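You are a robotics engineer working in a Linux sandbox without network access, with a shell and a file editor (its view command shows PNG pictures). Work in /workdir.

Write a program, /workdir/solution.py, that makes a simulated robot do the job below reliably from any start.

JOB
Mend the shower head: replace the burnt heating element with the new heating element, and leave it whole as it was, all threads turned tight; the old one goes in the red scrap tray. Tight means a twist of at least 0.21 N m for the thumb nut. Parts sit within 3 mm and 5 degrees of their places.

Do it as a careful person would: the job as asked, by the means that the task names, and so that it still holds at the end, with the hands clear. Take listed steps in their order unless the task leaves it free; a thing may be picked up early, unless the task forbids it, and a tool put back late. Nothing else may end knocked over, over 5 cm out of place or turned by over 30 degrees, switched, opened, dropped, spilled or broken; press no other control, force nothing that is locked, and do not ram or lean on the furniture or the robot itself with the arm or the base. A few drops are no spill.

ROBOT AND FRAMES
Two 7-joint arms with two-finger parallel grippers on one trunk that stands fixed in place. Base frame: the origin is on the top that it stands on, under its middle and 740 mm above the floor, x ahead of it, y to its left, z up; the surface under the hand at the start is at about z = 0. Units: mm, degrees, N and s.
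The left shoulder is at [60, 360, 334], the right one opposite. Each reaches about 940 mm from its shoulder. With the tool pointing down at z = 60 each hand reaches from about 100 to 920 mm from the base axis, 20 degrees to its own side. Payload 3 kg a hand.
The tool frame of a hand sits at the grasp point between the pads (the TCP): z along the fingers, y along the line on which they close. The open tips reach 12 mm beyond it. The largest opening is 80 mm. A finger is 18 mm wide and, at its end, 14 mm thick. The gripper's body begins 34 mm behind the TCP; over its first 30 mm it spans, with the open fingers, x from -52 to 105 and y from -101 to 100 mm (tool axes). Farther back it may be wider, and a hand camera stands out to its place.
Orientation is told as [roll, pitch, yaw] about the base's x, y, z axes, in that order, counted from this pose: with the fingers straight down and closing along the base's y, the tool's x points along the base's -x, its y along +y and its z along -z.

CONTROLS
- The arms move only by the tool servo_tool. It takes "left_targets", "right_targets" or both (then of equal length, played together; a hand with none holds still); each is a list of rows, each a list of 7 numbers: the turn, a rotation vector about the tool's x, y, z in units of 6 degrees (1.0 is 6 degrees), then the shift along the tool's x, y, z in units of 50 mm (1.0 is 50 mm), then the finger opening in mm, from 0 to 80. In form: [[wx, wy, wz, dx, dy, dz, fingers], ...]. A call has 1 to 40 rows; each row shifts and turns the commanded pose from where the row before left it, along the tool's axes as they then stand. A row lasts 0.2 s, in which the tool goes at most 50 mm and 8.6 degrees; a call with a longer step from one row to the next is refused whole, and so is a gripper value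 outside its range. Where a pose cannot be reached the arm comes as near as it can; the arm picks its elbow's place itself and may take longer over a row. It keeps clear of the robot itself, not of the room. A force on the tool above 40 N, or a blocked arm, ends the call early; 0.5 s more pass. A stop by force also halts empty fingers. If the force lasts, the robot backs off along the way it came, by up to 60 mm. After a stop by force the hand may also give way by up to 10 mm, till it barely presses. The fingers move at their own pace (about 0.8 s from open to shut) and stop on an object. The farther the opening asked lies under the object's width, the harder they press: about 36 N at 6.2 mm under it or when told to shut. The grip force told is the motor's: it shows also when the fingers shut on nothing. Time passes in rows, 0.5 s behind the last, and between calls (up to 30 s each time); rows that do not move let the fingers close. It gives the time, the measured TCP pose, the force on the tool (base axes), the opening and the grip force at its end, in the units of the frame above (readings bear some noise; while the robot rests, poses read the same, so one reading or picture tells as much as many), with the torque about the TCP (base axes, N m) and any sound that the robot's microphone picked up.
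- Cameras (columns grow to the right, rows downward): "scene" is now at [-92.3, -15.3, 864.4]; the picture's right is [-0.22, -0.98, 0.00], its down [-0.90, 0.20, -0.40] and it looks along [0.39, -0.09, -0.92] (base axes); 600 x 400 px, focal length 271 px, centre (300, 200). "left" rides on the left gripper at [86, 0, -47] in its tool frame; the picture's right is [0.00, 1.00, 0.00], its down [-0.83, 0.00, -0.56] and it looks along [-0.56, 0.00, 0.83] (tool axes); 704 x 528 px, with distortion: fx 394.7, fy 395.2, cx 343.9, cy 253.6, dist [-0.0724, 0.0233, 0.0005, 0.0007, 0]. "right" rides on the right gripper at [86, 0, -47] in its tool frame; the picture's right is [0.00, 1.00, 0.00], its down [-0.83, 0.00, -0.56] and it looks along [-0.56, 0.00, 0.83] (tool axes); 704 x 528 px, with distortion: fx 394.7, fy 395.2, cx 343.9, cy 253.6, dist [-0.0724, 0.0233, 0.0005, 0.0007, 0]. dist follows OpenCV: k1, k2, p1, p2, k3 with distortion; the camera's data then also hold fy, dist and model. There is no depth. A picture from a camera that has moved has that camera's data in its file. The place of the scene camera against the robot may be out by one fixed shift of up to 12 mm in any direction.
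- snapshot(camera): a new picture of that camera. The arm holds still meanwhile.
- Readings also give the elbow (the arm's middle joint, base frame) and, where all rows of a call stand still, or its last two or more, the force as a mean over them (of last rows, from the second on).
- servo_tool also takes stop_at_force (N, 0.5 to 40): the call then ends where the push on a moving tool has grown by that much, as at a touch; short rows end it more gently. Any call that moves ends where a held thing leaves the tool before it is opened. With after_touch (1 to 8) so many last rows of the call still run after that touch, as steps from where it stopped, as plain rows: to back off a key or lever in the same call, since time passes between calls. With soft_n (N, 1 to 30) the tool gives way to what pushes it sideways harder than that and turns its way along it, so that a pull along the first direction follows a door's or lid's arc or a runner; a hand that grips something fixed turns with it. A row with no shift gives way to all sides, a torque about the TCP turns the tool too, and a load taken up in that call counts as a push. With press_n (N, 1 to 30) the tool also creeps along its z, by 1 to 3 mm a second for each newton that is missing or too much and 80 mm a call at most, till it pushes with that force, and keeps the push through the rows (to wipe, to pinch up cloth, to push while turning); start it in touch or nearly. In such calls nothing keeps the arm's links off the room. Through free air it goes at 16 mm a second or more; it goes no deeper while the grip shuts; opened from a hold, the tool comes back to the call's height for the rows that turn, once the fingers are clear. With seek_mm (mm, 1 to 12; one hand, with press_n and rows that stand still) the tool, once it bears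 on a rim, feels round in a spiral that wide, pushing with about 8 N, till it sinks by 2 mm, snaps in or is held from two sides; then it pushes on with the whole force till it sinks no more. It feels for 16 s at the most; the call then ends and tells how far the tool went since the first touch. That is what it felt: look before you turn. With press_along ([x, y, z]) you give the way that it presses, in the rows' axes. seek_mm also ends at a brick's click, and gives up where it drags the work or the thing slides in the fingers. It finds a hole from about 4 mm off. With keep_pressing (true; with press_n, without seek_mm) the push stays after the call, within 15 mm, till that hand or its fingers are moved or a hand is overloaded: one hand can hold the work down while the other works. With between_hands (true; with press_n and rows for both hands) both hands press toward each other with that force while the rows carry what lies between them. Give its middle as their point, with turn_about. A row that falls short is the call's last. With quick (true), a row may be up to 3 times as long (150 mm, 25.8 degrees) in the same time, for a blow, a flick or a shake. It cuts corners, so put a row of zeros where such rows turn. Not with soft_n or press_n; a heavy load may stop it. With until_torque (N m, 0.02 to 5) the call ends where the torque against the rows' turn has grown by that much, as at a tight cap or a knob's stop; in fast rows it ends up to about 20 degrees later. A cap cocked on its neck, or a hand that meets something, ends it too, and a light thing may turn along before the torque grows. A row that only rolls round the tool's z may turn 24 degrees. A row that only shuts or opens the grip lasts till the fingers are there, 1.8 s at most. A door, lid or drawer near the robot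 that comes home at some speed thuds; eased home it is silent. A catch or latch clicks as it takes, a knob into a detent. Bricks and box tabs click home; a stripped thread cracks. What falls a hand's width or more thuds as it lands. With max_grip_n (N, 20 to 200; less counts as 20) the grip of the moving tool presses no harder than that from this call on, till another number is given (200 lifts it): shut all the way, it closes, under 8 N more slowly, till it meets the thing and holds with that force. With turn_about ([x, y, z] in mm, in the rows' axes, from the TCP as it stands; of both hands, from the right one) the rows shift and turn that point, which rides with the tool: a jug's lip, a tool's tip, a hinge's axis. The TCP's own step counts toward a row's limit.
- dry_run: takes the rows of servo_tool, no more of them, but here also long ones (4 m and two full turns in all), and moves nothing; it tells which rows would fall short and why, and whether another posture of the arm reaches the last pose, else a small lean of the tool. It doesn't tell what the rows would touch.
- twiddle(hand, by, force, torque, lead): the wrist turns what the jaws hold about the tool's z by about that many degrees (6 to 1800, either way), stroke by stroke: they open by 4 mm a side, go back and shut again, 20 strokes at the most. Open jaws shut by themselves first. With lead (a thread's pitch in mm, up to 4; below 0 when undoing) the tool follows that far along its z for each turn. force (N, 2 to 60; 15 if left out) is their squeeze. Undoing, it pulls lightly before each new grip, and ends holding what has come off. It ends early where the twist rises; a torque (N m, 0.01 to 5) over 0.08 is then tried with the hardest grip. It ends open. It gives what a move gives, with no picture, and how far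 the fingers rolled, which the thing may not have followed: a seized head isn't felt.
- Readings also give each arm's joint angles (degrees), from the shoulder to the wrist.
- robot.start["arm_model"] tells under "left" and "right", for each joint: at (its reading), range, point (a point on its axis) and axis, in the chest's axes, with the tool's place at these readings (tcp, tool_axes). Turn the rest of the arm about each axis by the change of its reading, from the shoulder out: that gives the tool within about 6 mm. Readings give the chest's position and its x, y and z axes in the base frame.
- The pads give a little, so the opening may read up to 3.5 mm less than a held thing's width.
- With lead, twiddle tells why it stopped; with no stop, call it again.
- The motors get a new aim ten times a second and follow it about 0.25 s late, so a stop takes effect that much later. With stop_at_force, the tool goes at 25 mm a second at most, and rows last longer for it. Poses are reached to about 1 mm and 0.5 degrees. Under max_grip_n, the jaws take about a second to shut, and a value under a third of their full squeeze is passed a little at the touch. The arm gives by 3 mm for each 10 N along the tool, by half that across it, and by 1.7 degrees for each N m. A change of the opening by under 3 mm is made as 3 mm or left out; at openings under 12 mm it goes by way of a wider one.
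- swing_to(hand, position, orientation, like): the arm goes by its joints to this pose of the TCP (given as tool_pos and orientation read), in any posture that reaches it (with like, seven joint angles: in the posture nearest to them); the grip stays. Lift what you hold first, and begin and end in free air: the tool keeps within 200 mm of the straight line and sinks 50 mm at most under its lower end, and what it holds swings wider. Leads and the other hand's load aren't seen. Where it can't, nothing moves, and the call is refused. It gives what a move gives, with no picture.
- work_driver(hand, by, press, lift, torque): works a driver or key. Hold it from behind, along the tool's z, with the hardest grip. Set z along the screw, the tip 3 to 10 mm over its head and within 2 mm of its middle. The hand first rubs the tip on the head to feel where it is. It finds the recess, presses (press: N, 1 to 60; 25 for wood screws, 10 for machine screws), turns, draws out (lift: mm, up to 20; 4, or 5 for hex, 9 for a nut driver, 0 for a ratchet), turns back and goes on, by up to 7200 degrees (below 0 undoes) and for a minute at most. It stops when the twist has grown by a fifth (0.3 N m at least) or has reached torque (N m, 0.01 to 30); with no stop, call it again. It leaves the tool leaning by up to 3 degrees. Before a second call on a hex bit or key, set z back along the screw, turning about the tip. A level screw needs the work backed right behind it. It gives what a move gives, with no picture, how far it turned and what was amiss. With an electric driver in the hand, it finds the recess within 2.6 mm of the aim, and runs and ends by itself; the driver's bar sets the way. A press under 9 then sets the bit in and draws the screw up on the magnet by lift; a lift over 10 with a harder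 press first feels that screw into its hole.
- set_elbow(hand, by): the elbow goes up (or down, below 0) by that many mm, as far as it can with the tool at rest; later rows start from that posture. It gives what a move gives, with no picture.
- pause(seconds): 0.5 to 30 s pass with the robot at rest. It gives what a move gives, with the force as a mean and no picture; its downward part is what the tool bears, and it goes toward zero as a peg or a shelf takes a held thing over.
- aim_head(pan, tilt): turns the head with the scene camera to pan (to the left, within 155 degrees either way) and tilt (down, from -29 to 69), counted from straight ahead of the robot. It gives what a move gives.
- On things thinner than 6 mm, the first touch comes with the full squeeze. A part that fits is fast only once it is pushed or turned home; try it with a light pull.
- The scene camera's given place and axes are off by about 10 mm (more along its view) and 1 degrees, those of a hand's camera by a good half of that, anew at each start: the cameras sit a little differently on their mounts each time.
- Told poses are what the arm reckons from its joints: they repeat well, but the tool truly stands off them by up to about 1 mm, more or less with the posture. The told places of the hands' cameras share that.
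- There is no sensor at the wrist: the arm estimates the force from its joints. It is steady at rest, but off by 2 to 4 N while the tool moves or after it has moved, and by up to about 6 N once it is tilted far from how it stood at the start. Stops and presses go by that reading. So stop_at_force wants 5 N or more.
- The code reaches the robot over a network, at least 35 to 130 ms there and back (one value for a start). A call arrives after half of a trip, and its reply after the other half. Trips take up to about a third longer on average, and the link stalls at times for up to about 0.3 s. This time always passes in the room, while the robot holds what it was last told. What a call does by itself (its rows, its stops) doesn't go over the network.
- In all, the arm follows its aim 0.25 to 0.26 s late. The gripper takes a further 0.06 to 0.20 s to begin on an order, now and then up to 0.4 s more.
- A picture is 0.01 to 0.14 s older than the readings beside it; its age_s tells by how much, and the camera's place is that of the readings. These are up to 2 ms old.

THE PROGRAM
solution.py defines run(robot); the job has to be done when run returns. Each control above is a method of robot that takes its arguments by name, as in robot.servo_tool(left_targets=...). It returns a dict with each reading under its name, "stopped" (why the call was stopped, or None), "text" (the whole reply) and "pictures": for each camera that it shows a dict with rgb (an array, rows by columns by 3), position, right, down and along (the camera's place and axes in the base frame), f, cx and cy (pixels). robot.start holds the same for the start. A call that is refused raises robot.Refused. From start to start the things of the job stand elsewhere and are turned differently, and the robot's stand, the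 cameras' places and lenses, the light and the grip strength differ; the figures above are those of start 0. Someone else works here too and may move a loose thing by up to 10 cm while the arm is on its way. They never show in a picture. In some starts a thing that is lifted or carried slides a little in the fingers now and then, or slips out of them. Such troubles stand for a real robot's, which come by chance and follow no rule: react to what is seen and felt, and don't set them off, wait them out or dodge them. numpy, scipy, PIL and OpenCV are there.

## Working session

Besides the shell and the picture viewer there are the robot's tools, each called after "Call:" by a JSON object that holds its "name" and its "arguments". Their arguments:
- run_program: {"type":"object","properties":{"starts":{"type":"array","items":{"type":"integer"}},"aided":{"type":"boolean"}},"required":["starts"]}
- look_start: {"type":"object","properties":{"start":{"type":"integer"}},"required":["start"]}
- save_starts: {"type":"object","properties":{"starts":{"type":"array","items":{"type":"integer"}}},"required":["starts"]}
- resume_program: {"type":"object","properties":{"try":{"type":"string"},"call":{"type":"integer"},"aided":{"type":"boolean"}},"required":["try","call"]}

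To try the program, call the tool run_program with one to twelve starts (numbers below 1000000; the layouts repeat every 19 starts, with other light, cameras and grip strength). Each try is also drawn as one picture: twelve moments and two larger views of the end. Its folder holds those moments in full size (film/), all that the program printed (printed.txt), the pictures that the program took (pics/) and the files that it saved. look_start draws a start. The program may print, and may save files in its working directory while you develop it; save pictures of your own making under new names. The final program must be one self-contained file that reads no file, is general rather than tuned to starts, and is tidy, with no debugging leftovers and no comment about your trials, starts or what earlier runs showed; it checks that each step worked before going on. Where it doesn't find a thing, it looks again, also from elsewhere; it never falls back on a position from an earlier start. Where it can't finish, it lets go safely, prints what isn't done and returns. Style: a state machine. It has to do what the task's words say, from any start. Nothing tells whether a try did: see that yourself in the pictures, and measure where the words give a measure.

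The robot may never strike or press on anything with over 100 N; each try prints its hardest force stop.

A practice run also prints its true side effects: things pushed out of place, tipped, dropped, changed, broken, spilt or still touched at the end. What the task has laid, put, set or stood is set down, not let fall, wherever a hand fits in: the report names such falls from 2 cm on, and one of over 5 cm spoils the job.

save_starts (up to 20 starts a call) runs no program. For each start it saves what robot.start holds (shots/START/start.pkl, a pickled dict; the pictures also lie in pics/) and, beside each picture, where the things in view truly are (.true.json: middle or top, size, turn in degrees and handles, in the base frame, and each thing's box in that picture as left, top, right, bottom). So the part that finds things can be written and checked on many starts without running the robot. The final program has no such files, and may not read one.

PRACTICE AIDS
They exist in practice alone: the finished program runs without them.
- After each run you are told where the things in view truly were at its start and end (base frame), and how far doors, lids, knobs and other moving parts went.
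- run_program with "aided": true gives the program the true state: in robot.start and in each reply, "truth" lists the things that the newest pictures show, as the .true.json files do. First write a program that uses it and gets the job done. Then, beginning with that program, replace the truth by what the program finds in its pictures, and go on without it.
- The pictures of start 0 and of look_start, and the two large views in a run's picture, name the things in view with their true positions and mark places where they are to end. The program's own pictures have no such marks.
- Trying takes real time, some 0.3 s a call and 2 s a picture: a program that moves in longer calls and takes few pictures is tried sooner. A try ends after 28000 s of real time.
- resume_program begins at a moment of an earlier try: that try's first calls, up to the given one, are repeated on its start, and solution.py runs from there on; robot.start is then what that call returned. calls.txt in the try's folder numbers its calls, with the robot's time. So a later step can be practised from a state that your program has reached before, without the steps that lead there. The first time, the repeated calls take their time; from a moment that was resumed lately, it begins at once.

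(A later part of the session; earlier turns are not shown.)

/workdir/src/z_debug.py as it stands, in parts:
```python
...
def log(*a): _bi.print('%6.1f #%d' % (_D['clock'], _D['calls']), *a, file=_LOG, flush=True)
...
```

```bash
cd /workdir; cat > dev/lg <<'EOF'
#!/bin/sh
# lg run start from to : log lines between two clock times
awk -v a=$3 -v b=$4 '$1+0>=a && $1+0<=b' /workdir/runs/$1_start$2/log.txt | grep -v "snap my" | sed -e 's/heating chamber with seal ring/core/; s/new heating element/element/; s/stop_at_force/saf/; s/the commanded pose is now the measured one//; s/  */ /g; s/, /,/g' | cut -c1-${5:-210}
EOF
chmod +x dev/lg; echo S1; dev/lg 031 1 240 247; dev/lg 031 1 495 600; echo S4; dev/lg 031 4 290 300; echo S6; dev/lg 031 6 70 76;  dev/lg 031 6 180 200 330; echo S7; dev/lg 031 7 375 390 330 | tail -12
```

```text
S1
 240.5 #150 r 6 p [290.1,340.5,94.2] o [0.1,46.9,-48.2] F [2.4,0.6,0.2] Tz 0.01 gap 40.6 
 240.5 #151 fit_edges filter screen [291.2 341.8 0. ] lean 0.0 share 0.57 TRUE [290.0,342.0,8.0] foot 0.0 tilt 0
 240.5 #151 CHOOSE filter screen
 240.5 #152 move core BENCH right [270.5 90.6 99. ] [ 47. -20.] -> [ 170. -100. 37.] [ 47. -30.] cost 245
 240.5 #152 APPROACH core
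 246.1 #153 r 23 p [270.8,90.1,173.5] o [0.4,47.3,45.4] F [-0.2,-0.4,1.1] Tz 0.05 gap 63.5 
 246.1 #154 fit_edges core [270.1 90.2 62.3] lean 0.0 share 0.30 TRUE [271.0,90.0,86.0] foot 62.0 tilt 0
 246.1 #154 PRINT core: it is not where it was
 246.1 #154 SEARCH core
 496.5 #296 r 7 p [269.5,89.8,199.2] o [0.0,-0.2,64.8] F [-0.3,-1.3,-0.7] Tz 0.05 gap 29.3 
 496.5 #296 FIT thumb nut
 497.3 #297 r 1 p [269.7,89.4,199.3] o [0.0,-0.2,64.8] F [-0.2,-1.2,-0.6] Tz 0.02 gap 29.3 
 497.3 #298 fit_edges thumb nut [272.5 92.9 183.9] lean 0.9 share 0.53 TRUE [269.0,89.0,192.0] foot 186.0 tilt 0
 498.8 #299 r 4 p [267.1,86.3,197.8] o [0.1,0.9,65.3] F [-1.2,-1.0,-0.6] Tz 0.03 gap 29.3 
 500.2 #300 r 8 {'saf': 6} p [266.9,86.7,189.8] o [0.0,0.9,65.3] F [-1.3,-1.0,1.6] Tz 0.17 gap 29.3 
 517.5 #301 r 3 {'press_n': 8,'seek_mm': 3} p [267.4,90.0,190.0] o [-0.1,0.5,63.9] F [-1.0,-1.3,5.8] Tz -0.06 gap 29.3 the right tool went since the first touch: [0.4,3.0,-0.1]
 518.9 #302 r 4 p [267.7,87.2,189.8] o [0.0,0.5,66.2] F [0.1,0.3,3.6] Tz 0.08 gap 29.3 
 520.0 #303 r 7 {'saf': 6} p [267.3,85.8,189.7] o [0.0,0.4,66.2] F [-0.3,-1.5,-0.1] Tz 0.14 gap 29.3 
 537.2 #304 r 3 {'press_n': 8,'seek_mm': 3} p [270.8,85.5,189.8] o [-0.1,0.7,65.1] F [-1.6,0.7,6.3] Tz -0.06 gap 29.3 the right tool went since the first touch: [3.2,-0.8,0.0]
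 538.6 #305 r 4 p [268.3,85.2,189.8] o [0.0,0.9,66.0] F [3.9,-2.8,7.4] Tz 0.01 gap 29.3 
 539.7 #306 r 7 {'saf': 6} p [267.4,85.0,189.7] o [0.0,0.9,66.0] F [1.3,-1.4,1.4] Tz 0.09 gap 29.3 
 556.7 #307 r 3 {'press_n': 8,'seek_mm': 3} p [266.2,87.8,189.7] o [0.1,0.9,66.3] F [-3.1,-1.6,7.8] Tz -0.03 gap 29.3 the right tool went since the first touch: [-1.1,2.8,0.0]
 558.1 #308 r 4 p [267.6,87.0,189.7] o [-0.1,0.8,64.8] F [-0.7,-1.4,5.5] Tz 0.0 gap 29.3 
 559.2 #309 r 7 {'saf': 6} p [267.5,86.6,189.6] o [-0.1,1.0,64.8] F [0.5,-1.2,0.5] Tz -0.02 gap 29.3 
 576.4 #310 r 3 {'press_n': 8,'seek_mm': 3} p [270.3,85.6,189.5] o [0.0,0.5,63.5] F [-1.3,1.4,7.0] Tz 0.03 gap 29.3 the right tool went since the first touch: [3.0,-0.8,0.0]
 577.7 #311 r 4 p [267.2,85.2,189.6] o [0.1,0.8,65.9] F [2.0,-2.2,5.5] Tz -0.11 gap 29.3 
 578.9 #312 r 7 {'saf': 6} p [266.9,84.9,189.5] o [0.2,0.9,66.0] F [0.2,-0.9,0.7] Tz -0.05 gap 29.3 
 595.8 #313 r 3 {'press_n': 8,'seek_mm': 3} p [270.2,85.0,189.6] o [0.0,0.7,66.3] F [-2.2,2.0,5.8] Tz 0.02 gap 29.3 the right tool went since the first touch: [3.1,0.1,0.0]
 597.2 #314 r 4 p [268.0,85.3,189.4] o [0.0,0.8,64.9] F [2.1,-2.1,4.3] Tz -0.05 gap 29.3 
 597.2 #314 PRINT thumb nut: it sticks 14 mm above its seat
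 597.2 #314 GIVE_UP thumb nut
 597.2 #314 PRINT Not done: thumb nut: it sticks 14 mm above its seat
S4
 290.3 #196 swing r [380.5,-359.6,540.1] [-0.3,-40.4,0.2,124.9,0.3,95.5,-0.2] 
 290.3 #197 move element ROD left [168.2 172. 36. ] [ 47. -25.] -> [269.2 39.1 98. ] [47. 0.] cost 672
 290.3 #197 APPROACH element
 295.3 #198 l 21 p [167.8,173.5,110.5] o [0.1,47.3,-85.0] F [-1.8,-0.6,1.8] Tz -0.23 gap 52.1 
 295.3 #199 fit_edges element [169.7 169. 0. ] lean 0.0 share 0.96 TRUE [170.0,170.0,21.0] foot 0.0 tilt 0
 295.3 #199 GRASP element
 296.8 #200 l 4 p [170.2,170.2,63.9] o [0.0,47.3,-85.0] F [-2.4,-0.8,1.5] Tz -0.23 gap 52.1 
 298.5 #201 l 8 {'saf': 10} p [170.8,169.9,45.4] o [0.4,46.9,-84.8] F [-1.6,-1.7,0.8] Tz -0.21 gap 52.1 
 298.5 #201 PRINT element: the fingers met something on the way down
 298.5 #201 BACK_OFF element
 298.5 #201 GIVE_UP element
 298.5 #201 PRINT Not done: element: the fingers met something on the way down
S6
 71.2 #44 l 8 {'saf': 10} p [270.4,-109.3,179.6] o [0.0,0.0,-66.0] F [0.7,1.8,1.7] Tz 0.06 gap 37.2 
 72.4 #45 l 1 {'max_grip_n': 200} p [270.0,-109.6,179.8] o [0.0,0.0,-66.1] F [-0.4,0.8,1.4] Tz 0.03 gap 18.9 
 72.4 #45 CARRY end cap
 74.2 #46 l 6 p [270.4,-109.0,192.1] o [0.0,0.0,-66.0] F [-0.4,1.4,-1.2] Tz -0.04 gap 18.9 heard: pop
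 75.7 #47 l 4 p [270.6,-109.7,200.3] o [0.0,0.0,-66.0] F [1.1,0.2,1.0] Tz 0.03 gap 18.9 
 180.3 #106 l 1 p [268.6,-111.0,173.7] o [0.1,-0.1,158.6] F [-0.2,1.6,-0.5] Tz 0.04 gap 43.2 
 181.5 #107 l 1 {'max_grip_n': 200} p [269.0,-109.6,173.6] o [-0.1,-0.2,158.7] F [2.1,4.7,0.4] Tz 0.05 gap 29.2 
 184.6 #108 l 12 p [270.4,-109.3,174.6] o [0.1,-0.1,69.1] F [5.4,6.0,-1.2] Tz 0.0 gap 29.2 
 185.8 #109 l 3 {'saf': 9} p [270.1,-109.7,180.0] o [0.1,0.0,68.9] F [2.1,3.7,-4.4] Tz 0.01 gap 29.2 
 185.8 #109 CARRY thumb nut
 187.6 #110 l 6 p [268.9,-110.5,192.7] o [0.1,0.1,68.5] F [0.2,-0.3,-1.1] Tz 0.16 gap 29.2 
 188.4 #111 l 1 p [268.3,-110.3,199.7] o [0.1,0.1,68.5] F [0.3,1.7,-0.5] Tz 0.02 gap 29.2 
 192.0 #112 l 22 p [163.7,-163.4,200.1] o [0.1,-0.1,-35.7] F [1.6,3.0,-1.5] Tz 0.03 gap 29.2 left hand out of reach,approached as far as the arm can: row 15 (row 15: the arm would meet the other arm; short by 3.0 mm and 3.0 degrees)
 192.0 #112 PRINT thumb nut: a pose is out of reach
 192.0 #112 BACK_OFF thumb nut
 192.0 #112 GIVE_UP thumb nut
 192.0 #112 PRINT Not done: thumb nut: a pose is out of reach
S7
 383.2 #362 dry r right hand would fall short: row 5,6,7,8,9,10,11,12 (row 5: the arm would meet the other arm; short by 0.0 mm and 16.0 degrees; no clear posture reaches 
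 383.2 #363 dry r right hand would fall short: row 5,6,7,8,9,10,11,12,13,14,15,16,17,18,19 (row 5: the arm would meet the other arm; short by 0.0 mm and 18.0 degree
 383.2 #364 dry r right hand would fall short: row 5,6,7,8,9,10,11,12 (row 5: the arm would meet the other arm; short by 0.0 mm and 18.0 degrees; no clear posture reaches 
 383.2 #365 dry r right hand would fall short: row 5,6,7,8,9,10,11,12,13,14,15,16,17,18,19,20 (row 5: the arm would meet the other arm; short by 0.0 mm and 11.0 de
 383.2 #366 dry r right hand would fall short: row 5,6,7,8,9,10,11,12 (row 5: the arm would meet the other arm; short by 0.0 mm and 11.0 degrees; no clear posture reaches 
 383.2 #367 move element BENCH right [150.2 200.2 36. ] [0. 5.] -> [150. 200. 36.] [ 0. 15.] cost 336
 383.2 #367 APPROACH element
 387.7 #368 r 14 p [149.5,199.5,225.3] o [-0.2,-0.2,93.7] F [-0.8,-1.5,-0.4] Tz -0.04 gap 51.6 right hand out of reach,approached as far as the arm can: row 8 (row 8: the arm would meet the other arm; short by 0.0 mm and 4.0 degrees)
 387.7 #368 PRINT element: a pose is out of reach
 387.7 #368 BACK_OFF element
 387.7 #368 GIVE_UP element
 387.7 #368 PRINT Not done: element: a pose is out of reach
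```

```bash
cd /workdir; echo S13; dev/lg 031 13 300 410; echo S10; dev/lg 031 10 462 480; echo S3; dev/lg 031 3 435 460
```

```text
S13
 300.4 #181 l 8 {'saf': 10} p [382.8,290.4,35.5] o [-0.2,47.2,63.9] F [1.7,-0.9,-0.8] Tz -0.07 gap 52.1 
 302.1 #182 l 1 {'max_grip_n': 200} p [383.0,290.4,35.6] o [-0.2,47.1,63.9] F [1.8,-0.6,-0.6] Tz -0.08 gap 33.4 
 302.1 #182 CARRY element
 303.9 #183 l 6 p [383.3,290.3,47.6] o [-0.2,47.1,63.9] F [1.3,0.0,-2.4] Tz -0.07 gap 33.4 
 306.3 #184 l 9 p [383.3,291.6,221.4] o [-0.2,47.1,63.9] F [2.8,-0.9,-2.9] Tz -0.23 gap 33.4 
 310.3 #185 l 17 p [268.8,-9.9,221.7] o [0.1,47.1,-55.2] F [0.4,0.7,0.0] Tz 0.14 gap 33.4 
 310.3 #185 FIT element
 311.1 #186 l 1 p [270.2,-9.8,221.3] o [0.0,47.1,-55.1] F [0.9,0.9,0.1] Tz 0.13 gap 33.4 
 311.1 #187 fit_edges element [271.7 -10.1 185.1] lean 1.7 share 0.64 TRUE [271.0,-10.0,207.0] foot 186.0 tilt 0
 312.5 #188 l 4 p [269.1,-9.6,218.0] o [-0.4,48.8,-55.9] F [1.2,0.1,1.0] Tz 0.29 gap 33.4 
 314.8 #189 l 27 {'saf': 6} p [269.3,-9.6,186.1] o [-0.4,48.7,-55.9] F [0.1,0.8,0.2] Tz 0.16 gap 33.4 
 323.8 #190 l 3 {'press_n': 8,'seek_mm': 3} p [269.6,-9.4,106.6] o [0.2,48.4,-55.4] F [0.7,-0.2,0.5] Tz 0.16 gap 33.4 the left tool went since the first touch: [0.2,0.4,-79.4]
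 325.2 #191 l 4 p [269.6,-9.9,107.3] o [0.0,49.1,-55.0] F [0.9,-0.2,-0.5] Tz 0.24 gap 33.4 
 327.0 #192 l 5 {'saf': 6} p [269.8,-9.9,97.9] o [0.0,49.0,-55.1] F [0.6,0.4,1.0] Tz 0.29 gap 33.4 
 327.0 #192 LET_GO element
 327.9 #193 l 1 p [269.8,-9.9,97.8] o [0.0,49.0,-55.1] F [0.8,0.5,0.6] Tz 0.31 gap 51.7 
 329.7 #194 l 6 p [269.8,-9.9,173.2] o [0.0,49.0,-55.1] F [1.9,-0.9,-0.2] Tz 0.0 gap 51.7 
 329.7 #195 fit_edges element [270.1 -8.8 61.7] lean 0.0 share 0.66 TRUE [270.0,-10.0,83.0] foot 62.0 tilt 0
 329.7 #195 CHOOSE element
 329.7 #196 move core ROD left [ 90.5 -119.8 37. ] [47. 60.] -> [270.4 -9.2 99. ] [47. 15.] cost 256
 329.7 #196 APPROACH core
 333.7 #197 l 16 p [90.3,-119.8,110.7] o [0.2,47.2,-26.5] F [1.7,0.4,0.0] Tz 0.35 gap 63.5 
 333.7 #198 fit_edges core [ 90.2 -119.8 -0. ] lean 0.0 share 0.88 TRUE [90.0,-121.0,24.0] foot 0.0 tilt 0
 333.7 #198 GRASP core
 335.2 #199 l 4 p [89.6,-119.6,77.5] o [0.2,47.2,-26.6] F [1.9,0.7,0.7] Tz 0.46 gap 63.5 
 338.0 #200 l 11 {'saf': 10} p [90.0,-119.3,35.7] o [0.3,47.2,-26.0] F [2.1,0.0,0.3] Tz 0.27 gap 63.5 
 339.7 #201 l 1 {'max_grip_n': 200} p [89.9,-119.3,35.5] o [0.2,47.2,-26.1] F [2.1,0.0,0.5] Tz 0.28 gap 45.2 
 339.7 #201 CARRY core
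 341.5 #202 l 6 p [89.8,-119.2,48.0] o [0.2,47.2,-26.0] F [2.5,-0.4,-1.6] Tz 0.17 gap 45.2 
 343.9 #203 l 9 p [90.0,-119.4,222.2] o [0.2,47.2,-26.0] F [1.9,1.1,-0.9] Tz 0.26 gap 45.2 
 346.2 #204 l 9 p [270.3,-8.8,222.2] o [-0.1,47.0,-45.4] F [1.2,0.4,0.1] Tz 0.27 gap 45.2 
 346.2 #204 FIT core
 347.0 #205 l 1 p [270.1,-9.2,223.4] o [-0.1,47.0,-45.3] F [1.4,0.2,-0.1] Tz 0.29 gap 45.2 
 347.0 #206 fit_edges core [271.6 -9.9 190.3] lean 0.1 share 0.48 TRUE [271.0,-11.0,212.0] foot 188.0 tilt 0
 348.5 #207 l 4 p [268.6,-9.1,215.2] o [-0.1,47.0,-45.4] F [1.9,1.5,1.2] Tz 0.43 gap 45.2 
 354.7 #208 l 28 {'saf': 6} p [268.7,-9.0,97.2] o [0.2,47.2,-45.2] F [1.8,0.2,1.6] Tz 0.21 gap 45.2 
 359.3 #209 l 3 {'press_n': 8,'seek_mm': 3} p [269.0,-8.2,97.2] o [0.2,47.2,-45.1] F [1.8,-0.2,0.0] Tz 0.33 gap 45.2 the left tool went since the first touch: [0.4,1.2,0.0] / stopped in row 3 (left hand): it sa
 360.7 #210 l 4 p [268.6,-8.2,98.2] o [-0.3,46.9,-45.5] F [2.2,0.3,0.2] Tz 0.33 gap 45.2 
 362.1 #211 l 4 {'saf': 6} p [269.0,-8.4,97.3] o [-0.3,46.9,-45.5] F [2.1,0.6,1.2] Tz 0.38 gap 45.2 
 379.2 #212 l 3 {'press_n': 8,'seek_mm': 3} p [269.0,-8.6,97.0] o [-0.2,46.9,-44.9] F [-0.7,1.1,10.0] Tz 0.32 gap 45.2 the left tool went since the first touch: [0.0,0.0,-0.2]
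 380.6 #213 l 4 p [269.3,-8.8,97.1] o [-0.2,47.0,-45.4] F [-0.1,2.4,8.2] Tz 0.32 gap 45.2 
 381.8 #214 l 3 {'saf': 6} p [269.0,-8.7,97.0] o [-0.1,46.9,-45.3] F [0.8,0.0,0.9] Tz 0.24 gap 45.2 
 388.0 #215 l 3 {'press_n': 8,'seek_mm': 3} p [269.7,-8.8,97.0] o [-0.1,47.0,-45.4] F [-0.1,0.3,0.6] Tz 0.27 gap 45.2 the left tool went since the first touch: [0.7,0.0,0.0] / stopped in row 3 (left hand): it s
 389.4 #216 l 4 p [268.7,-9.1,97.9] o [-0.1,47.0,-45.4] F [1.2,-0.5,-0.4] Tz 0.27 gap 45.2 
 390.6 #217 l 3 {'saf': 6} p [268.8,-9.1,97.1] o [-0.1,47.0,-45.4] F [0.4,-0.2,0.3] Tz 0.23 gap 45.2 
 396.3 #218 l 3 {'press_n': 8,'seek_mm': 3} p [268.5,-8.3,96.9] o [-0.1,47.1,-45.3] F [1.0,-0.2,0.8] Tz 0.31 gap 45.2 the left tool went since the first touch: [-0.2,0.7,0.0] / stopped in row 3 (left hand): it 
 397.6 #219 l 4 p [268.5,-8.3,97.7] o [-0.1,47.1,-45.3] F [1.4,-0.3,-0.5] Tz 0.23 gap 45.2 
 398.8 #220 l 3 {'saf': 6} p [268.5,-8.5,96.8] o [-0.1,47.1,-45.3] F [1.4,-0.2,-0.2] Tz 0.25 gap 45.2 
 404.7 #221 l 3 {'press_n': 8,'seek_mm': 3} p [269.4,-8.3,96.8] o [-0.1,47.1,-45.3] F [1.7,0.5,0.7] Tz 0.32 gap 45.2 the left tool went since the first touch: [1.0,0.2,-0.1] / stopped in row 3 (left hand): it s
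 406.1 #222 l 4 p [269.5,-8.3,97.7] o [-0.1,47.1,-45.3] F [2.4,0.1,-0.8] Tz 0.26 gap 45.2 
 406.1 #222 PRINT core: it sticks 2 mm above its seat
 406.1 #222 GIVE_UP core
 406.1 #222 PRINT Not done: core: it sticks 2 mm above its seat
S10
 462.6 #260 r 2 {'saf': 6} p [269.5,40.0,136.9] o [0.0,46.7,62.1] F [-1.2,-1.4,2.1] Tz -0.07 gap 22.7 
 462.6 #260 LET_GO filter screen
 463.8 #261 r 1 p [269.5,40.0,136.8] o [0.1,46.7,62.1] F [-1.3,-1.4,1.3] Tz -0.07 gap 40.7 
 465.6 #262 r 6 p [268.9,39.4,212.4] o [0.1,46.7,62.1] F [-0.7,-1.7,-0.7] Tz -0.37 gap 40.7 
 465.6 #263 fit_edges filter screen [270.2 39.3 117.9] lean 0.0 share 0.83 TRUE [269.0,40.0,126.0] foot 118.0 tilt 0
 465.6 #263 CHOOSE filter screen
 465.6 #264 move spray head ROD right [432. -99.1 64.2] [0. 0.] -> [270.7 39.6 152.2] [0. 0.] cost 212
 465.6 #264 APPROACH spray head
 469.3 #265 r 14 p [432.2,-98.2,140.0] o [0.0,-0.1,35.2] F [-0.1,-2.1,1.2] Tz 0.09 gap 44.6 
 469.3 #266 fit_edges spray head [431.9 -99.2 -0. ] lean 0.0 share 0.51 TRUE [431.0,-99.0,32.0] foot 0.0 tilt 0
 469.3 #266 GRASP spray head
 471.1 #267 r 5 p [432.0,-99.0,86.0] o [0.0,-0.1,35.2] F [0.1,-1.2,0.6] Tz 0.1 gap 44.6 
 473.2 #268 r 7 {'saf': 10} p [431.6,-99.3,64.1] o [0.1,-0.1,35.2] F [-1.2,-1.4,2.3] Tz 0.15 gap 44.6 
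 474.4 #269 r 1 {'max_grip_n': 200} p [431.6,-99.3,64.0] o [0.1,-0.1,35.2] F [-1.2,-1.3,2.2] Tz 0.16 gap 0.0 
 474.4 #269 PRINT spray head: the fingers shut to 0 mm
 474.4 #269 BACK_OFF spray head
 474.4 #269 GIVE_UP spray head
 474.4 #269 PRINT Not done: spray head: the fingers shut to 0 mm
S3
 435.3 #272 l 6 p [220.1,41.2,174.2] o [0.4,46.6,-43.0] F [-0.5,-1.1,-1.8] Tz -0.29 gap 64.3 
 435.3 #273 fit_edges core [220.2 40.8 61.8] lean 0.0 share 0.66 TRUE [220.0,40.0,86.0] foot 62.0 tilt 0
 435.3 #273 CHOOSE core
 439.7 #275 l 18 p [381.3,358.9,541.2] o [0.3,0.1,-0.1] F [0.4,-1.8,-1.7] Tz -0.07 gap 79.9 
 440.5 #276 swing l [380.2,359.8,540.0] [0.3,-40.3,-0.1,124.8,-0.2,95.7,0.1] 
 440.5 #277 move filter screen ROD right [209.6 240.6 19.3] [ 47. -60.] -> [219.9 41.2 137.3] [47. 0.] cost 386
 440.5 #277 APPROACH filter screen
 447.3 #278 r 29 p [211.8,242.6,95.2] o [0.1,47.0,15.8] F [0.5,0.1,-0.4] Tz -0.13 gap 40.6 
 447.3 #279 fit_edges filter screen [209.5 240.4 0. ] lean 0.0 share 0.60 TRUE [211.0,240.0,22.0] foot -4.0 tilt 23
 447.3 #279 GRASP filter screen
 449.1 #280 r 5 p [211.7,242.1,39.5] o [0.1,47.0,15.8] F [1.2,0.9,-0.4] Tz 0.09 gap 40.6 
 450.7 #281 r 7 {'saf': 10} p [210.1,242.3,30.6] o [0.2,47.0,15.9] F [-0.9,0.1,1.4] Tz 0.15 gap 40.6 
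 450.7 #281 PRINT filter screen: the fingers met something on the way down
 450.7 #281 BACK_OFF filter screen
 450.7 #281 GIVE_UP filter screen
 450.7 #281 PRINT Not done: filter screen: the fingers met something on the way down
```

```bash
cd /workdir; ls; wc -l src/*; cat build.sh; cat src/a_parts.py src/b_sight.py
```

```text
__pycache__
build.sh
dev
pics
runs
shots
solution.py
src
start0
view
  100 src/a_parts.py
  286 src/b_sight.py
   90 src/c_room.py
  185 src/d_arm.py
  164 src/e_plan.py
  301 src/f_job.py
   65 src/z_debug.py
 1191 total
#!/bin/sh
cd /workdir
if [ "$1" = final ]; then cat src/[a-y]_*.py > solution.py; else cat src/[a-z]_*.py $1 > solution.py; fi
python -m py_compile solution.py && wc -l solution.py
"""Mend the shower head: take it apart, swap the heating element, build it up again."""
import math
from collections import Counter
from dataclasses import dataclass, replace
from enum import Enum, auto
from functools import cached_property

import cv2
import numpy as np
from scipy.optimize import least_squares
from scipy.spatial.transform import Rotation

UP = np.array([0.0, 0.0, 1.0])
LEVEL = 1 - UP
RIM = np.array([(math.cos(a), math.sin(a), 0) for a in np.linspace(0, 2 * np.pi, 12, endpoint=False)])
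BENCH_MIDDLE = np.array([250.0, 0.0, 0.0])


# --------------------------------------------------------------------------- the parts

@dataclass(frozen=True)
class Part:
    """A turned part. Heights count from its foot."""
    name: str
    colour: str      # of its top
    profile: tuple   # outline as (radius, height) corners, from the foot up
    bore: float      # radius of the hole in its top
    seat: float      # height of its foot above the bench when it sits in the head
    hold: float      # height of the grasp point
    width: float     # width at the grasp point
    tilt: float      # the hand's tilt at the head: a part deep on the rod needs the palm out of the way

    @property
    def radius(self):
        return max(radius for radius, _ in self.profile)

    @property
    def height(self):
        return self.profile[-1][1]


SLANT = 47.0
SPOOL = ((17.5, 0), (17.5, 42))
TUBE = ((23.5, 0), (23.5, 44), (21.5, 47))
CAP = Part('end cap', 'blue', ((10, 0), (10, 14.3), (5, 17.5)), 0, 166, 14, 20, 0)
NUT = Part('thumb nut', 'brass', ((15.6, 0), (15.6, 11.8)), 4.8, 152, 13.7, 31, 0)
SPRAY = Part('spray head', 'pale', ((56, 0), (56, 44), (51, 50.5), (14, 50.5), (14, 64)), 5, 88, 64.2, 28, 0)
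FILTER = Part('filter screen', 'blue', ((40, 0), (40, 3), (12, 3), (12, 16)), 5.2, 118, 19.3, 24, SLANT)
RING = Part('seal ring', 'red', ((19, 0), (19, 9)), 4.5, 109, 16.5, 38, SLANT)
CHAMBER = Part('heating chamber', 'grey', TUBE, 5, 62, 37, 47, SLANT)
CORE = Part('heating chamber with seal ring', 'red', TUBE + ((19, 47), (19, 56)), 4.5, 62, 37, 47, SLANT)
BURNT = Part('burnt heating element', 'dark', SPOOL, 4.7, 62, 37, 35, SLANT)
ELEMENT = Part('new heating element', 'pale', SPOOL, 4.7, 62, 36, 35, SLANT)

ROD_TOP = 178.0
BOWL_RADIUS, BOWL_RIM = 56.0, 88.0
PIPE_TOP, PIPE_REACH = 78.0, 170.0                  # the pipe and its flange, from the head's axis
THREAD_PITCH, THREAD_START = 1.25, 160.0            # the nut's foot meets the thread at that height
TIGHT = 0.21                                        # N m
TRAY_SIZE, TRAY_RIM, TRAY_FLOOR = (100.0, 120.0), 28.0, 4.0
NOZZLE_RADII = np.array([22.0, 29.0, 36.0, 43.0])   # circles of nozzles on the spray head
NOZZLE_LEVEL = 50.5                                 # their height above its foot


def turn(vector):
    """The rotation matrix of a rotation vector in degrees."""
    return Rotation.from_rotvec(vector, degrees=True).as_matrix()


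def unit(vector):
    return vector / np.maximum(np.linalg.norm(vector, axis=-1, keepdims=True), 1e-9)


@dataclass(eq=False)
class Pose:
    """A place and its axes (as columns). A part's place is the middle of its foot."""
    at: np.ndarray
    axes: np.ndarray

    def __call__(self, points):
        return self.at + np.asarray(points) @ self.axes.T

    def __matmul__(self, other):
        return Pose(self(other.at), self.axes @ other.axes)

    def inverse(self):
        return Pose(-self.at @ self.axes, self.axes.T)

    def shifted(self, by):
        return Pose(self.at + by, self.axes)

    @property
    def lean(self):
        """Degrees between its z axis and the vertical."""
        return math.degrees(math.acos(np.clip(self.axes[2, 2], -1, 1)))


def upright(x, y, z=0.0):
    return Pose(np.array([x, y, z], float), np.eye(3))


# --------------------------------------------------------------------------- seeing

class View:
    """One picture with its camera; `mount` corrects the told camera pose (degrees, mm)."""

    def __init__(self, picture, mount=np.zeros(6)):
        self.rgb = np.asarray(picture['rgb'])
        axes = np.array([picture['right'], picture['down'], picture['along']], float).T
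        self.told = Pose(np.array(picture['position'], float), Rotation.from_matrix(axes).as_matrix())
        self.focal = np.array([picture['f'], picture.get('fy', picture['f'])], float)
        self.centre = np.array([picture['cx'], picture['cy']], float)
        self.bend = np.array(picture.get('dist', np.zeros(5)), float)
        self.lab = cv2.GaussianBlur(cv2.cvtColor(self.rgb.astype(np.float32) / 255, cv2.COLOR_RGB2Lab), (0, 0), 0.8)
        self.remount(mount)

    def remount(self, mount):
        self.camera = self.told @ Pose(mount[3:], turn(mount[:3]))

    def pixels(self, points):
        """Where points show in the picture; far outside it for points out of sight."""
        local = self.camera.inverse()(points)
        flat = local[..., :2] / np.maximum(local[..., 2:], 1.0)
        x, y = flat[..., 0], flat[..., 1]
        square = x * x + y * y
        k1, k2, p1, p2, k3 = self.bend
        radial = 1 + square * (k1 + square * (k2 + square * k3))
        bent = np.stack([x * radial + 2 * p1 * x * y + p2 * (square + 2 * x * x),
                         y * radial + 2 * p2 * x * y + p1 * (square + 2 * y * y)], -1)
        return np.where((square < 3)[..., None], bent * self.focal + self.centre, -1e4)

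    def sights(self, pixels):
        """The lines of sight through pixels, in the camera's axes."""
        lens = np.array([[self.focal[0], 0, self.centre[0]], [0, self.focal[1], self.centre[1]], [0, 0, 1]])
        flat = cv2.undistortPoints(np.asarray(pixels, float).reshape(-1, 1, 2), lens, self.bend).reshape(-1, 2)
        return np.column_stack([flat, np.ones(len(flat))])

    def inside(self, pixels):
        return np.all((pixels > 2) & (pixels < np.array(self.rgb.shape[1::-1]) - 3), axis=-1)

    @staticmethod
    def sample(image, pixels):
        """The image at a two-dimensional array of pixels."""
        return cv2.remap(image, pixels.astype(np.float32), None, cv2.INTER_LINEAR, borderMode=cv2.BORDER_REPLICATE)

    def contrast(self, pixels, normals):
        """How much the colour changes across edges that lie at these pixels."""
        step = self.sample(self.lab, pixels + normals) - self.sample(self.lab, pixels - normals)
        return np.linalg.norm(step, axis=-1)

    def pixel_size(self, point):
        return np.linalg.norm(point - self.camera.at) / self.focal[0]

    @cached_property
    def colours(self):
        """A mask for each colour, judged against the mat so that light and colour cast drop out."""
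        log = np.log(cv2.GaussianBlur(self.rgb.astype(np.float32), (0, 0), 0.7) + 8)
        tint = np.dstack([log[..., 0] - log[..., 1], log[..., 2] - log[..., 1], log[..., 1]])
        bench = self.pixels(level_grid(np.array([225.0, 0, 0]), 225, 600, 8)).reshape(-1, 2)
        bench = bench[self.inside(bench)]
        seen = self.sample(tint, bench[None])[0] if len(bench) > 100 else tint[::8, ::8].reshape(-1, 3)
        green = -seen[:, 0] - seen[:, 1]
        red, blue, light = np.moveaxis(tint - np.median(seen[green >= np.percentile(green, 55)], axis=0), -1, 0)
        plain = (red > 0.08) & (red < 0.6) & (red + blue > 0.17) & (blue - red < 0.3)
        pale = (red > 0.05) & (red < 0.6) & (red + blue + 0.4 * light > 0.25) & (blue - red < 0.3) & (light > 0.1)
        masks = dict(mat=(red + blue < 0.15) & (red < 0.2) & (blue - red < 0.3) & (light > -1.2) & ~pale,
                     blue=blue - red > 0.45,
                     red=(red > 0.8) & (blue > -0.6),
                     brass=(blue < -0.5) & (red > 0.25) & (red < 0.8),
                     pale=pale,
                     grey=plain & (light < 0.4),
                     dark=plain & (light < -0.25))
        return {name: mask.astype(np.float32) for name, mask in masks.items()}

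    def colour_at(self, colour, points):
        """For a two-dimensional array of points: 1 where they show that colour, else 0."""
        pixels = self.pixels(points)
        return self.sample(self.colours[colour], pixels) * self.inside(pixels)


def level_grid(middle, reach_x, reach_y, step):
    """A level grid of points round `middle`, indexed by x and then y."""
    xs, ys = np.meshgrid(np.arange(-reach_x, reach_x + 1e-6, step), np.arange(-reach_y, reach_y + 1e-6, step),
                         indexing='ij')
    return middle + np.dstack([xs, ys, np.zeros_like(xs)])


def disc(radius):
    """A round mask with that radius in cells."""
    span = np.arange(-math.ceil(radius), math.ceil(radius) + 1)
    return (np.hypot(span[:, None], span) <= radius + 0.3).astype(np.uint8)


def on_plane(camera, sights, plane):
    """Where lines of sight meet the xy plane of a pose, in that pose's x and y."""
    eye = plane.inverse() @ camera
    ways = sights @ eye.axes.T
    return eye.at[:2] - ways[:, :2] * (eye.at[2] / ways[:, 2:])


def visible_edges(part, eye):
    """Points and directions of the edges of a part that show from `eye`, all in the part's frame."""
    around = np.linspace(0, 2 * np.pi, 40, endpoint=False)
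    outward = np.column_stack([np.cos(around), np.sin(around), np.zeros(40)])
    points, ways = [], []
    for radius, height in part.profile + ((part.bore, part.height),) * (part.bore > 0):
        points.append(radius * outward + height * UP)
        ways.append(np.cross(UP, outward))
    distance, bearing = math.hypot(*eye[:2]), math.atan2(eye[1], eye[0])
    for (radius, low), (radius_above, high) in zip(part.profile, part.profile[1:]):
        if radius == radius_above and radius < distance:
            heights = np.linspace(low, high, int((high - low) / 3) + 2)[1:-1, None]
            for angle in bearing + np.array([-1, 1]) * math.acos(radius / distance):
                points.append(radius * np.array([math.cos(angle), math.sin(angle), 0]) + heights * UP)
                ways.append(np.tile(UP, (len(heights), 1)))
    points, ways = np.vstack(points), np.vstack(ways)
    radii, heights = np.array(part.profile, float).T
    path = points[:, None] + unit(eye - points)[:, None] * np.geomspace(1.5, 80, 14)[:, None]
    body = np.interp(path[..., 2], heights + 1e-3 * np.arange(len(heights)), radii, left=0, right=0)
    shows = ~np.any(np.hypot(path[..., 0], path[..., 1]) < body - 0.25, axis=1)
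    return points[shows], ways[shows]


def nudged(part, pose, change):
    """The pose shifted by change[:3] and turned about the part's middle by change[3:], in its own axes."""
    middle, rotation = part.height / 2 * UP, turn(change[3:])
    return pose @ Pose(middle + change[:3] - rotation @ middle, rotation)


def drawn_edges(view, part, pose):
    """The part's edge points that lie in the picture, with their pixels and normals there."""
    points, ways = visible_edges(part, pose.inverse()(view.camera.at))
    pixels = view.pixels(pose(points))
    along = unit(view.pixels(pose(points + 0.3 * ways)) - pixels)
    keep = view.inside(pixels)
    return points[keep], pixels[keep], along[keep, ::-1] * [1, -1]


def slide_to_edges(view, part, pose, reach, rise=0.0):
    """The pose shifted, by up to `reach` sideways and `rise` up or down, to where its edges meet most contrast."""
    points, _, normals = drawn_edges(view, part, pose)
    if len(points) < 20:
        return pose
    pixel = view.pixel_size(pose.at)
    step = max(0.7, 1.5 * pixel, reach / 12)
    level = level_grid(np.zeros(3), step * (reach // step), step * (reach // step), step).reshape(-1, 3)
    shifts = np.vstack([level + height * UP for height in np.arange(-rise, rise + 0.1, 2.0)])
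    contrast = view.contrast(view.pixels(pose(points) + shifts[:, None]), 0.8 * step / pixel * normals)
    return pose.shifted(shifts[np.argmax(np.mean(contrast / (contrast + 8), axis=1))])


def fit_edges(view, part, pose, spread):
    """Fit the pose to the picture's edges, as far as `spread` (mm, degrees) lets each of its six
    coordinates move. Returns the pose and the share of the part's edges that were found."""
    spread = np.maximum(np.asarray(spread, float), 1e-3)
    change, share = np.zeros(6), 0.0
    for window in np.round(np.geomspace(max(4, 1.5 / view.pixel_size(pose.at)), 2, 6)):
        points, pixels, normals = drawn_edges(view, part, nudged(part, pose, change))
        if len(points) < 20:
            return pose, 0.0
        offsets = np.arange(-window, window + 0.1, 0.25)
        contrast = view.contrast(pixels[:, None] + offsets[:, None] * normals[:, None], normals[:, None])
        best = contrast.argmax(axis=1)
        miss = offsets[best]
        found = (contrast.max(axis=1) > 3) & (np.abs(miss) < window)
        share = np.mean(found & (np.abs(miss) < 1.3))
        slopes = np.column_stack([
            np.sum((view.pixels(nudged(part, pose, change + 0.1 * way)(points)) - pixels) * normals, axis=1) / 0.1
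            for way in np.eye(6)])
        step = np.zeros(6)
        for _ in range(4):
            weight = 0.1 * found / (1 + ((miss - slopes @ step) / (window / 3)) ** 2) ** 2
            step = np.linalg.solve(slopes.T @ (weight[:, None] * slopes) + np.diag(spread ** -2),
                                   slopes.T @ (weight * miss) - change / spread ** 2)
        change += step
    return nudged(part, pose, change), share


def colour_spots(view, colour, radius, around, reach):
    """Points at the level of `around` where a round patch of that colour and size shows, the best first."""
    cell = 2.0
    grid = level_grid(around, reach + radius + 10, reach + radius + 10, cell)
    shows = view.colour_at(colour, grid)
    inner, outer = (cv2.filter2D(shows, -1, disc(r / cell).astype(np.float32)) for r in (radius, radius + 9))
    area, ring_area = disc(radius / cell).sum(), disc((radius + 9) / cell).sum() - disc(radius / cell).sum()
    score = inner / area - (outer - inner) / ring_area
    peaks = (score >= cv2.dilate(score, disc(radius / cell))) & (score > 0.25)
    spots = []
    for spot in grid[peaks][np.argsort(-score[peaks])]:
        if np.linalg.norm(spot - around) <= reach and all(np.linalg.norm(spot - s) > radius for s in spots):
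            spots.append(spot)
    return spots[:4]


def find_head(view):
    """Where the axis of the whole shower head meets the bench, from its blue cap on the pale spray head; or None."""
    best, most = None, 0.3
    for spot in colour_spots(view, CAP.colour, CAP.radius, BENCH_MIDDLE + (CAP.seat + CAP.height - 4) * UP, 450):
        spray = slide_to_edges(view, SPRAY, upright(*spot[:2], SPRAY.seat), 12)
        spray, share = fit_edges(view, SPRAY, spray, (3, 3, 0, 0, 0, 0))
        share *= view.colour_at(SPRAY.colour, spray(NOZZLE_RADII[1:, None, None] * RIM + NOZZLE_LEVEL * UP)).mean()
        if share > most:
            best, most = spray.at * LEVEL, share
    return best


def find_standing(view, part, around, reach):
    """The part standing upright at the level of `around`: its pose and the share of its edges found."""
    radius, top = max((corner for corner in part.profile if corner[1] > 0), key=lambda corner: corner)
    if part is CORE:
        radius, top = part.profile[-1]
    best = None, 0.0
    for spot in colour_spots(view, part.colour, radius, around + top * UP, reach):
        pose = slide_to_edges(view, part, upright(*(spot - top * UP)), 10)
        best = max(best, fit_edges(view, part, pose, (3, 3, 0, 0, 0, 0)), key=lambda found: found[1])
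    return best


def find_tray(view, around, reach):
    """The pose of the scrap tray, from the red patch of its size, or None."""
    cell = 2.0
    grid = level_grid(around * [1, 1, 0] + TRAY_RIM * UP, reach + 100, reach + 100, cell)
    red = cv2.morphologyEx((view.colour_at('red', grid) > 0.5).astype(np.uint8), cv2.MORPH_OPEN, disc(2))
    best, least = None, 24.0
    for outline in cv2.findContours(red, cv2.RETR_EXTERNAL, cv2.CHAIN_APPROX_SIMPLE)[0]:
        corners = cv2.boxPoints(cv2.minAreaRect(grid[outline[:, 0, 1], outline[:, 0, 0], :2].astype(np.float32)))
        short, long = sorted(np.diff(corners[:3].astype(float), axis=0), key=np.linalg.norm)
        misfit = np.abs(np.linalg.norm([short, long], axis=1) - TRAY_SIZE).max()
        if misfit < least:
            best = Pose(np.append(corners.mean(axis=0), 0), turn(math.degrees(math.atan2(*short[::-1])) * UP))
            least = misfit
    return best


def nozzle_misses(camera, sights, spray):
    """How far the nozzles seen lie off their circles on a spray head at that pose."""
    radii = np.linalg.norm(on_plane(camera, sights, spray @ upright(0, 0, NOZZLE_LEVEL)), axis=1)
    return radii - NOZZLE_RADII[np.abs(radii[:, None] - NOZZLE_RADII).argmin(axis=1)]


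def find_nozzles(view, guess, reach):
    """The spray head's pose from its nozzles, near `guess`, and the lines of sight to them; or None."""
    grey = view.rgb.astype(np.float32).mean(axis=2)
    ground = cv2.morphologyEx(grey, cv2.MORPH_CLOSE, np.ones((13, 13), np.uint8))
    _, _, sizes, middles = cv2.connectedComponentsWithStats(((grey < 0.72 * ground) & (ground > 50)).astype(np.uint8))
    middles = middles[(sizes[:, 4] >= 2) & (sizes[:, 2:4].max(axis=1) < 14)]
    if len(middles) < 40:
        return None
    sights = view.sights(middles)
    shifts = level_grid(np.zeros(3), reach, reach, 1.5).reshape(-1, 3)
    scores = []
    for rise in np.arange(-12, 12.1, 3):
        flat = on_plane(view.camera, sights, guess @ upright(0, 0, NOZZLE_LEVEL + rise))
        flat = flat[np.linalg.norm(flat, axis=1) < 45 + 1.5 * reach]
        radii = np.linalg.norm(flat - shifts[:, None, :2], axis=2)
        hits = np.exp(-np.abs(radii[..., None] - NOZZLE_RADII).min(axis=2) ** 2).sum(axis=1)
        scores.append((hits.max(), *(shifts[hits.argmax()] + rise * UP)))
    pose = guess @ upright(*max(scores)[1:])
    for scale in (0.8, 0.25):
        near = sights[np.abs(nozzle_misses(view.camera, sights, pose)) < 3 * scale]
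        if len(near) < 40:
            return None
        fit = least_squares(lambda change: np.append(nozzle_misses(view.camera, near, nudged(SPRAY, pose, change)),
                                                     change / 100), np.zeros(6), loss='cauchy', f_scale=scale)
        pose = nudged(SPRAY, pose, fit.x)
    near = sights[np.abs(nozzle_misses(view.camera, sights, pose)) < 0.35]
    return (pose, near) if len(near) >= 40 else None


def calibrate(sightings):
    """A hand camera's mounting error and the head's axis, from (view, spray head pose, lines of sight) of
    the seated spray head."""
    in_camera = [view.camera.inverse() @ pose for view, pose, _ in sightings]

    def misses(unknown):
        mount = Pose(unknown[3:6], turn(unknown[:3]))
        out = [unknown[:3] / 0.6, unknown[3:6] / 7]
        for (view, _, _), seen in zip(sightings, in_camera):
            spray = view.told @ mount @ seen
            out += [(spray(NOZZLE_LEVEL * UP) - [*unknown[6:], SPRAY.seat + NOZZLE_LEVEL]) / 0.4,
                    np.degrees(spray.axes[:2, 2]) / 0.15]
        return np.concatenate(out)

    fit = least_squares(misses, np.append(np.zeros(6), sightings[0][1].at[:2]))
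    return fit.x[:6], np.append(fit.x[6:], 0)
```

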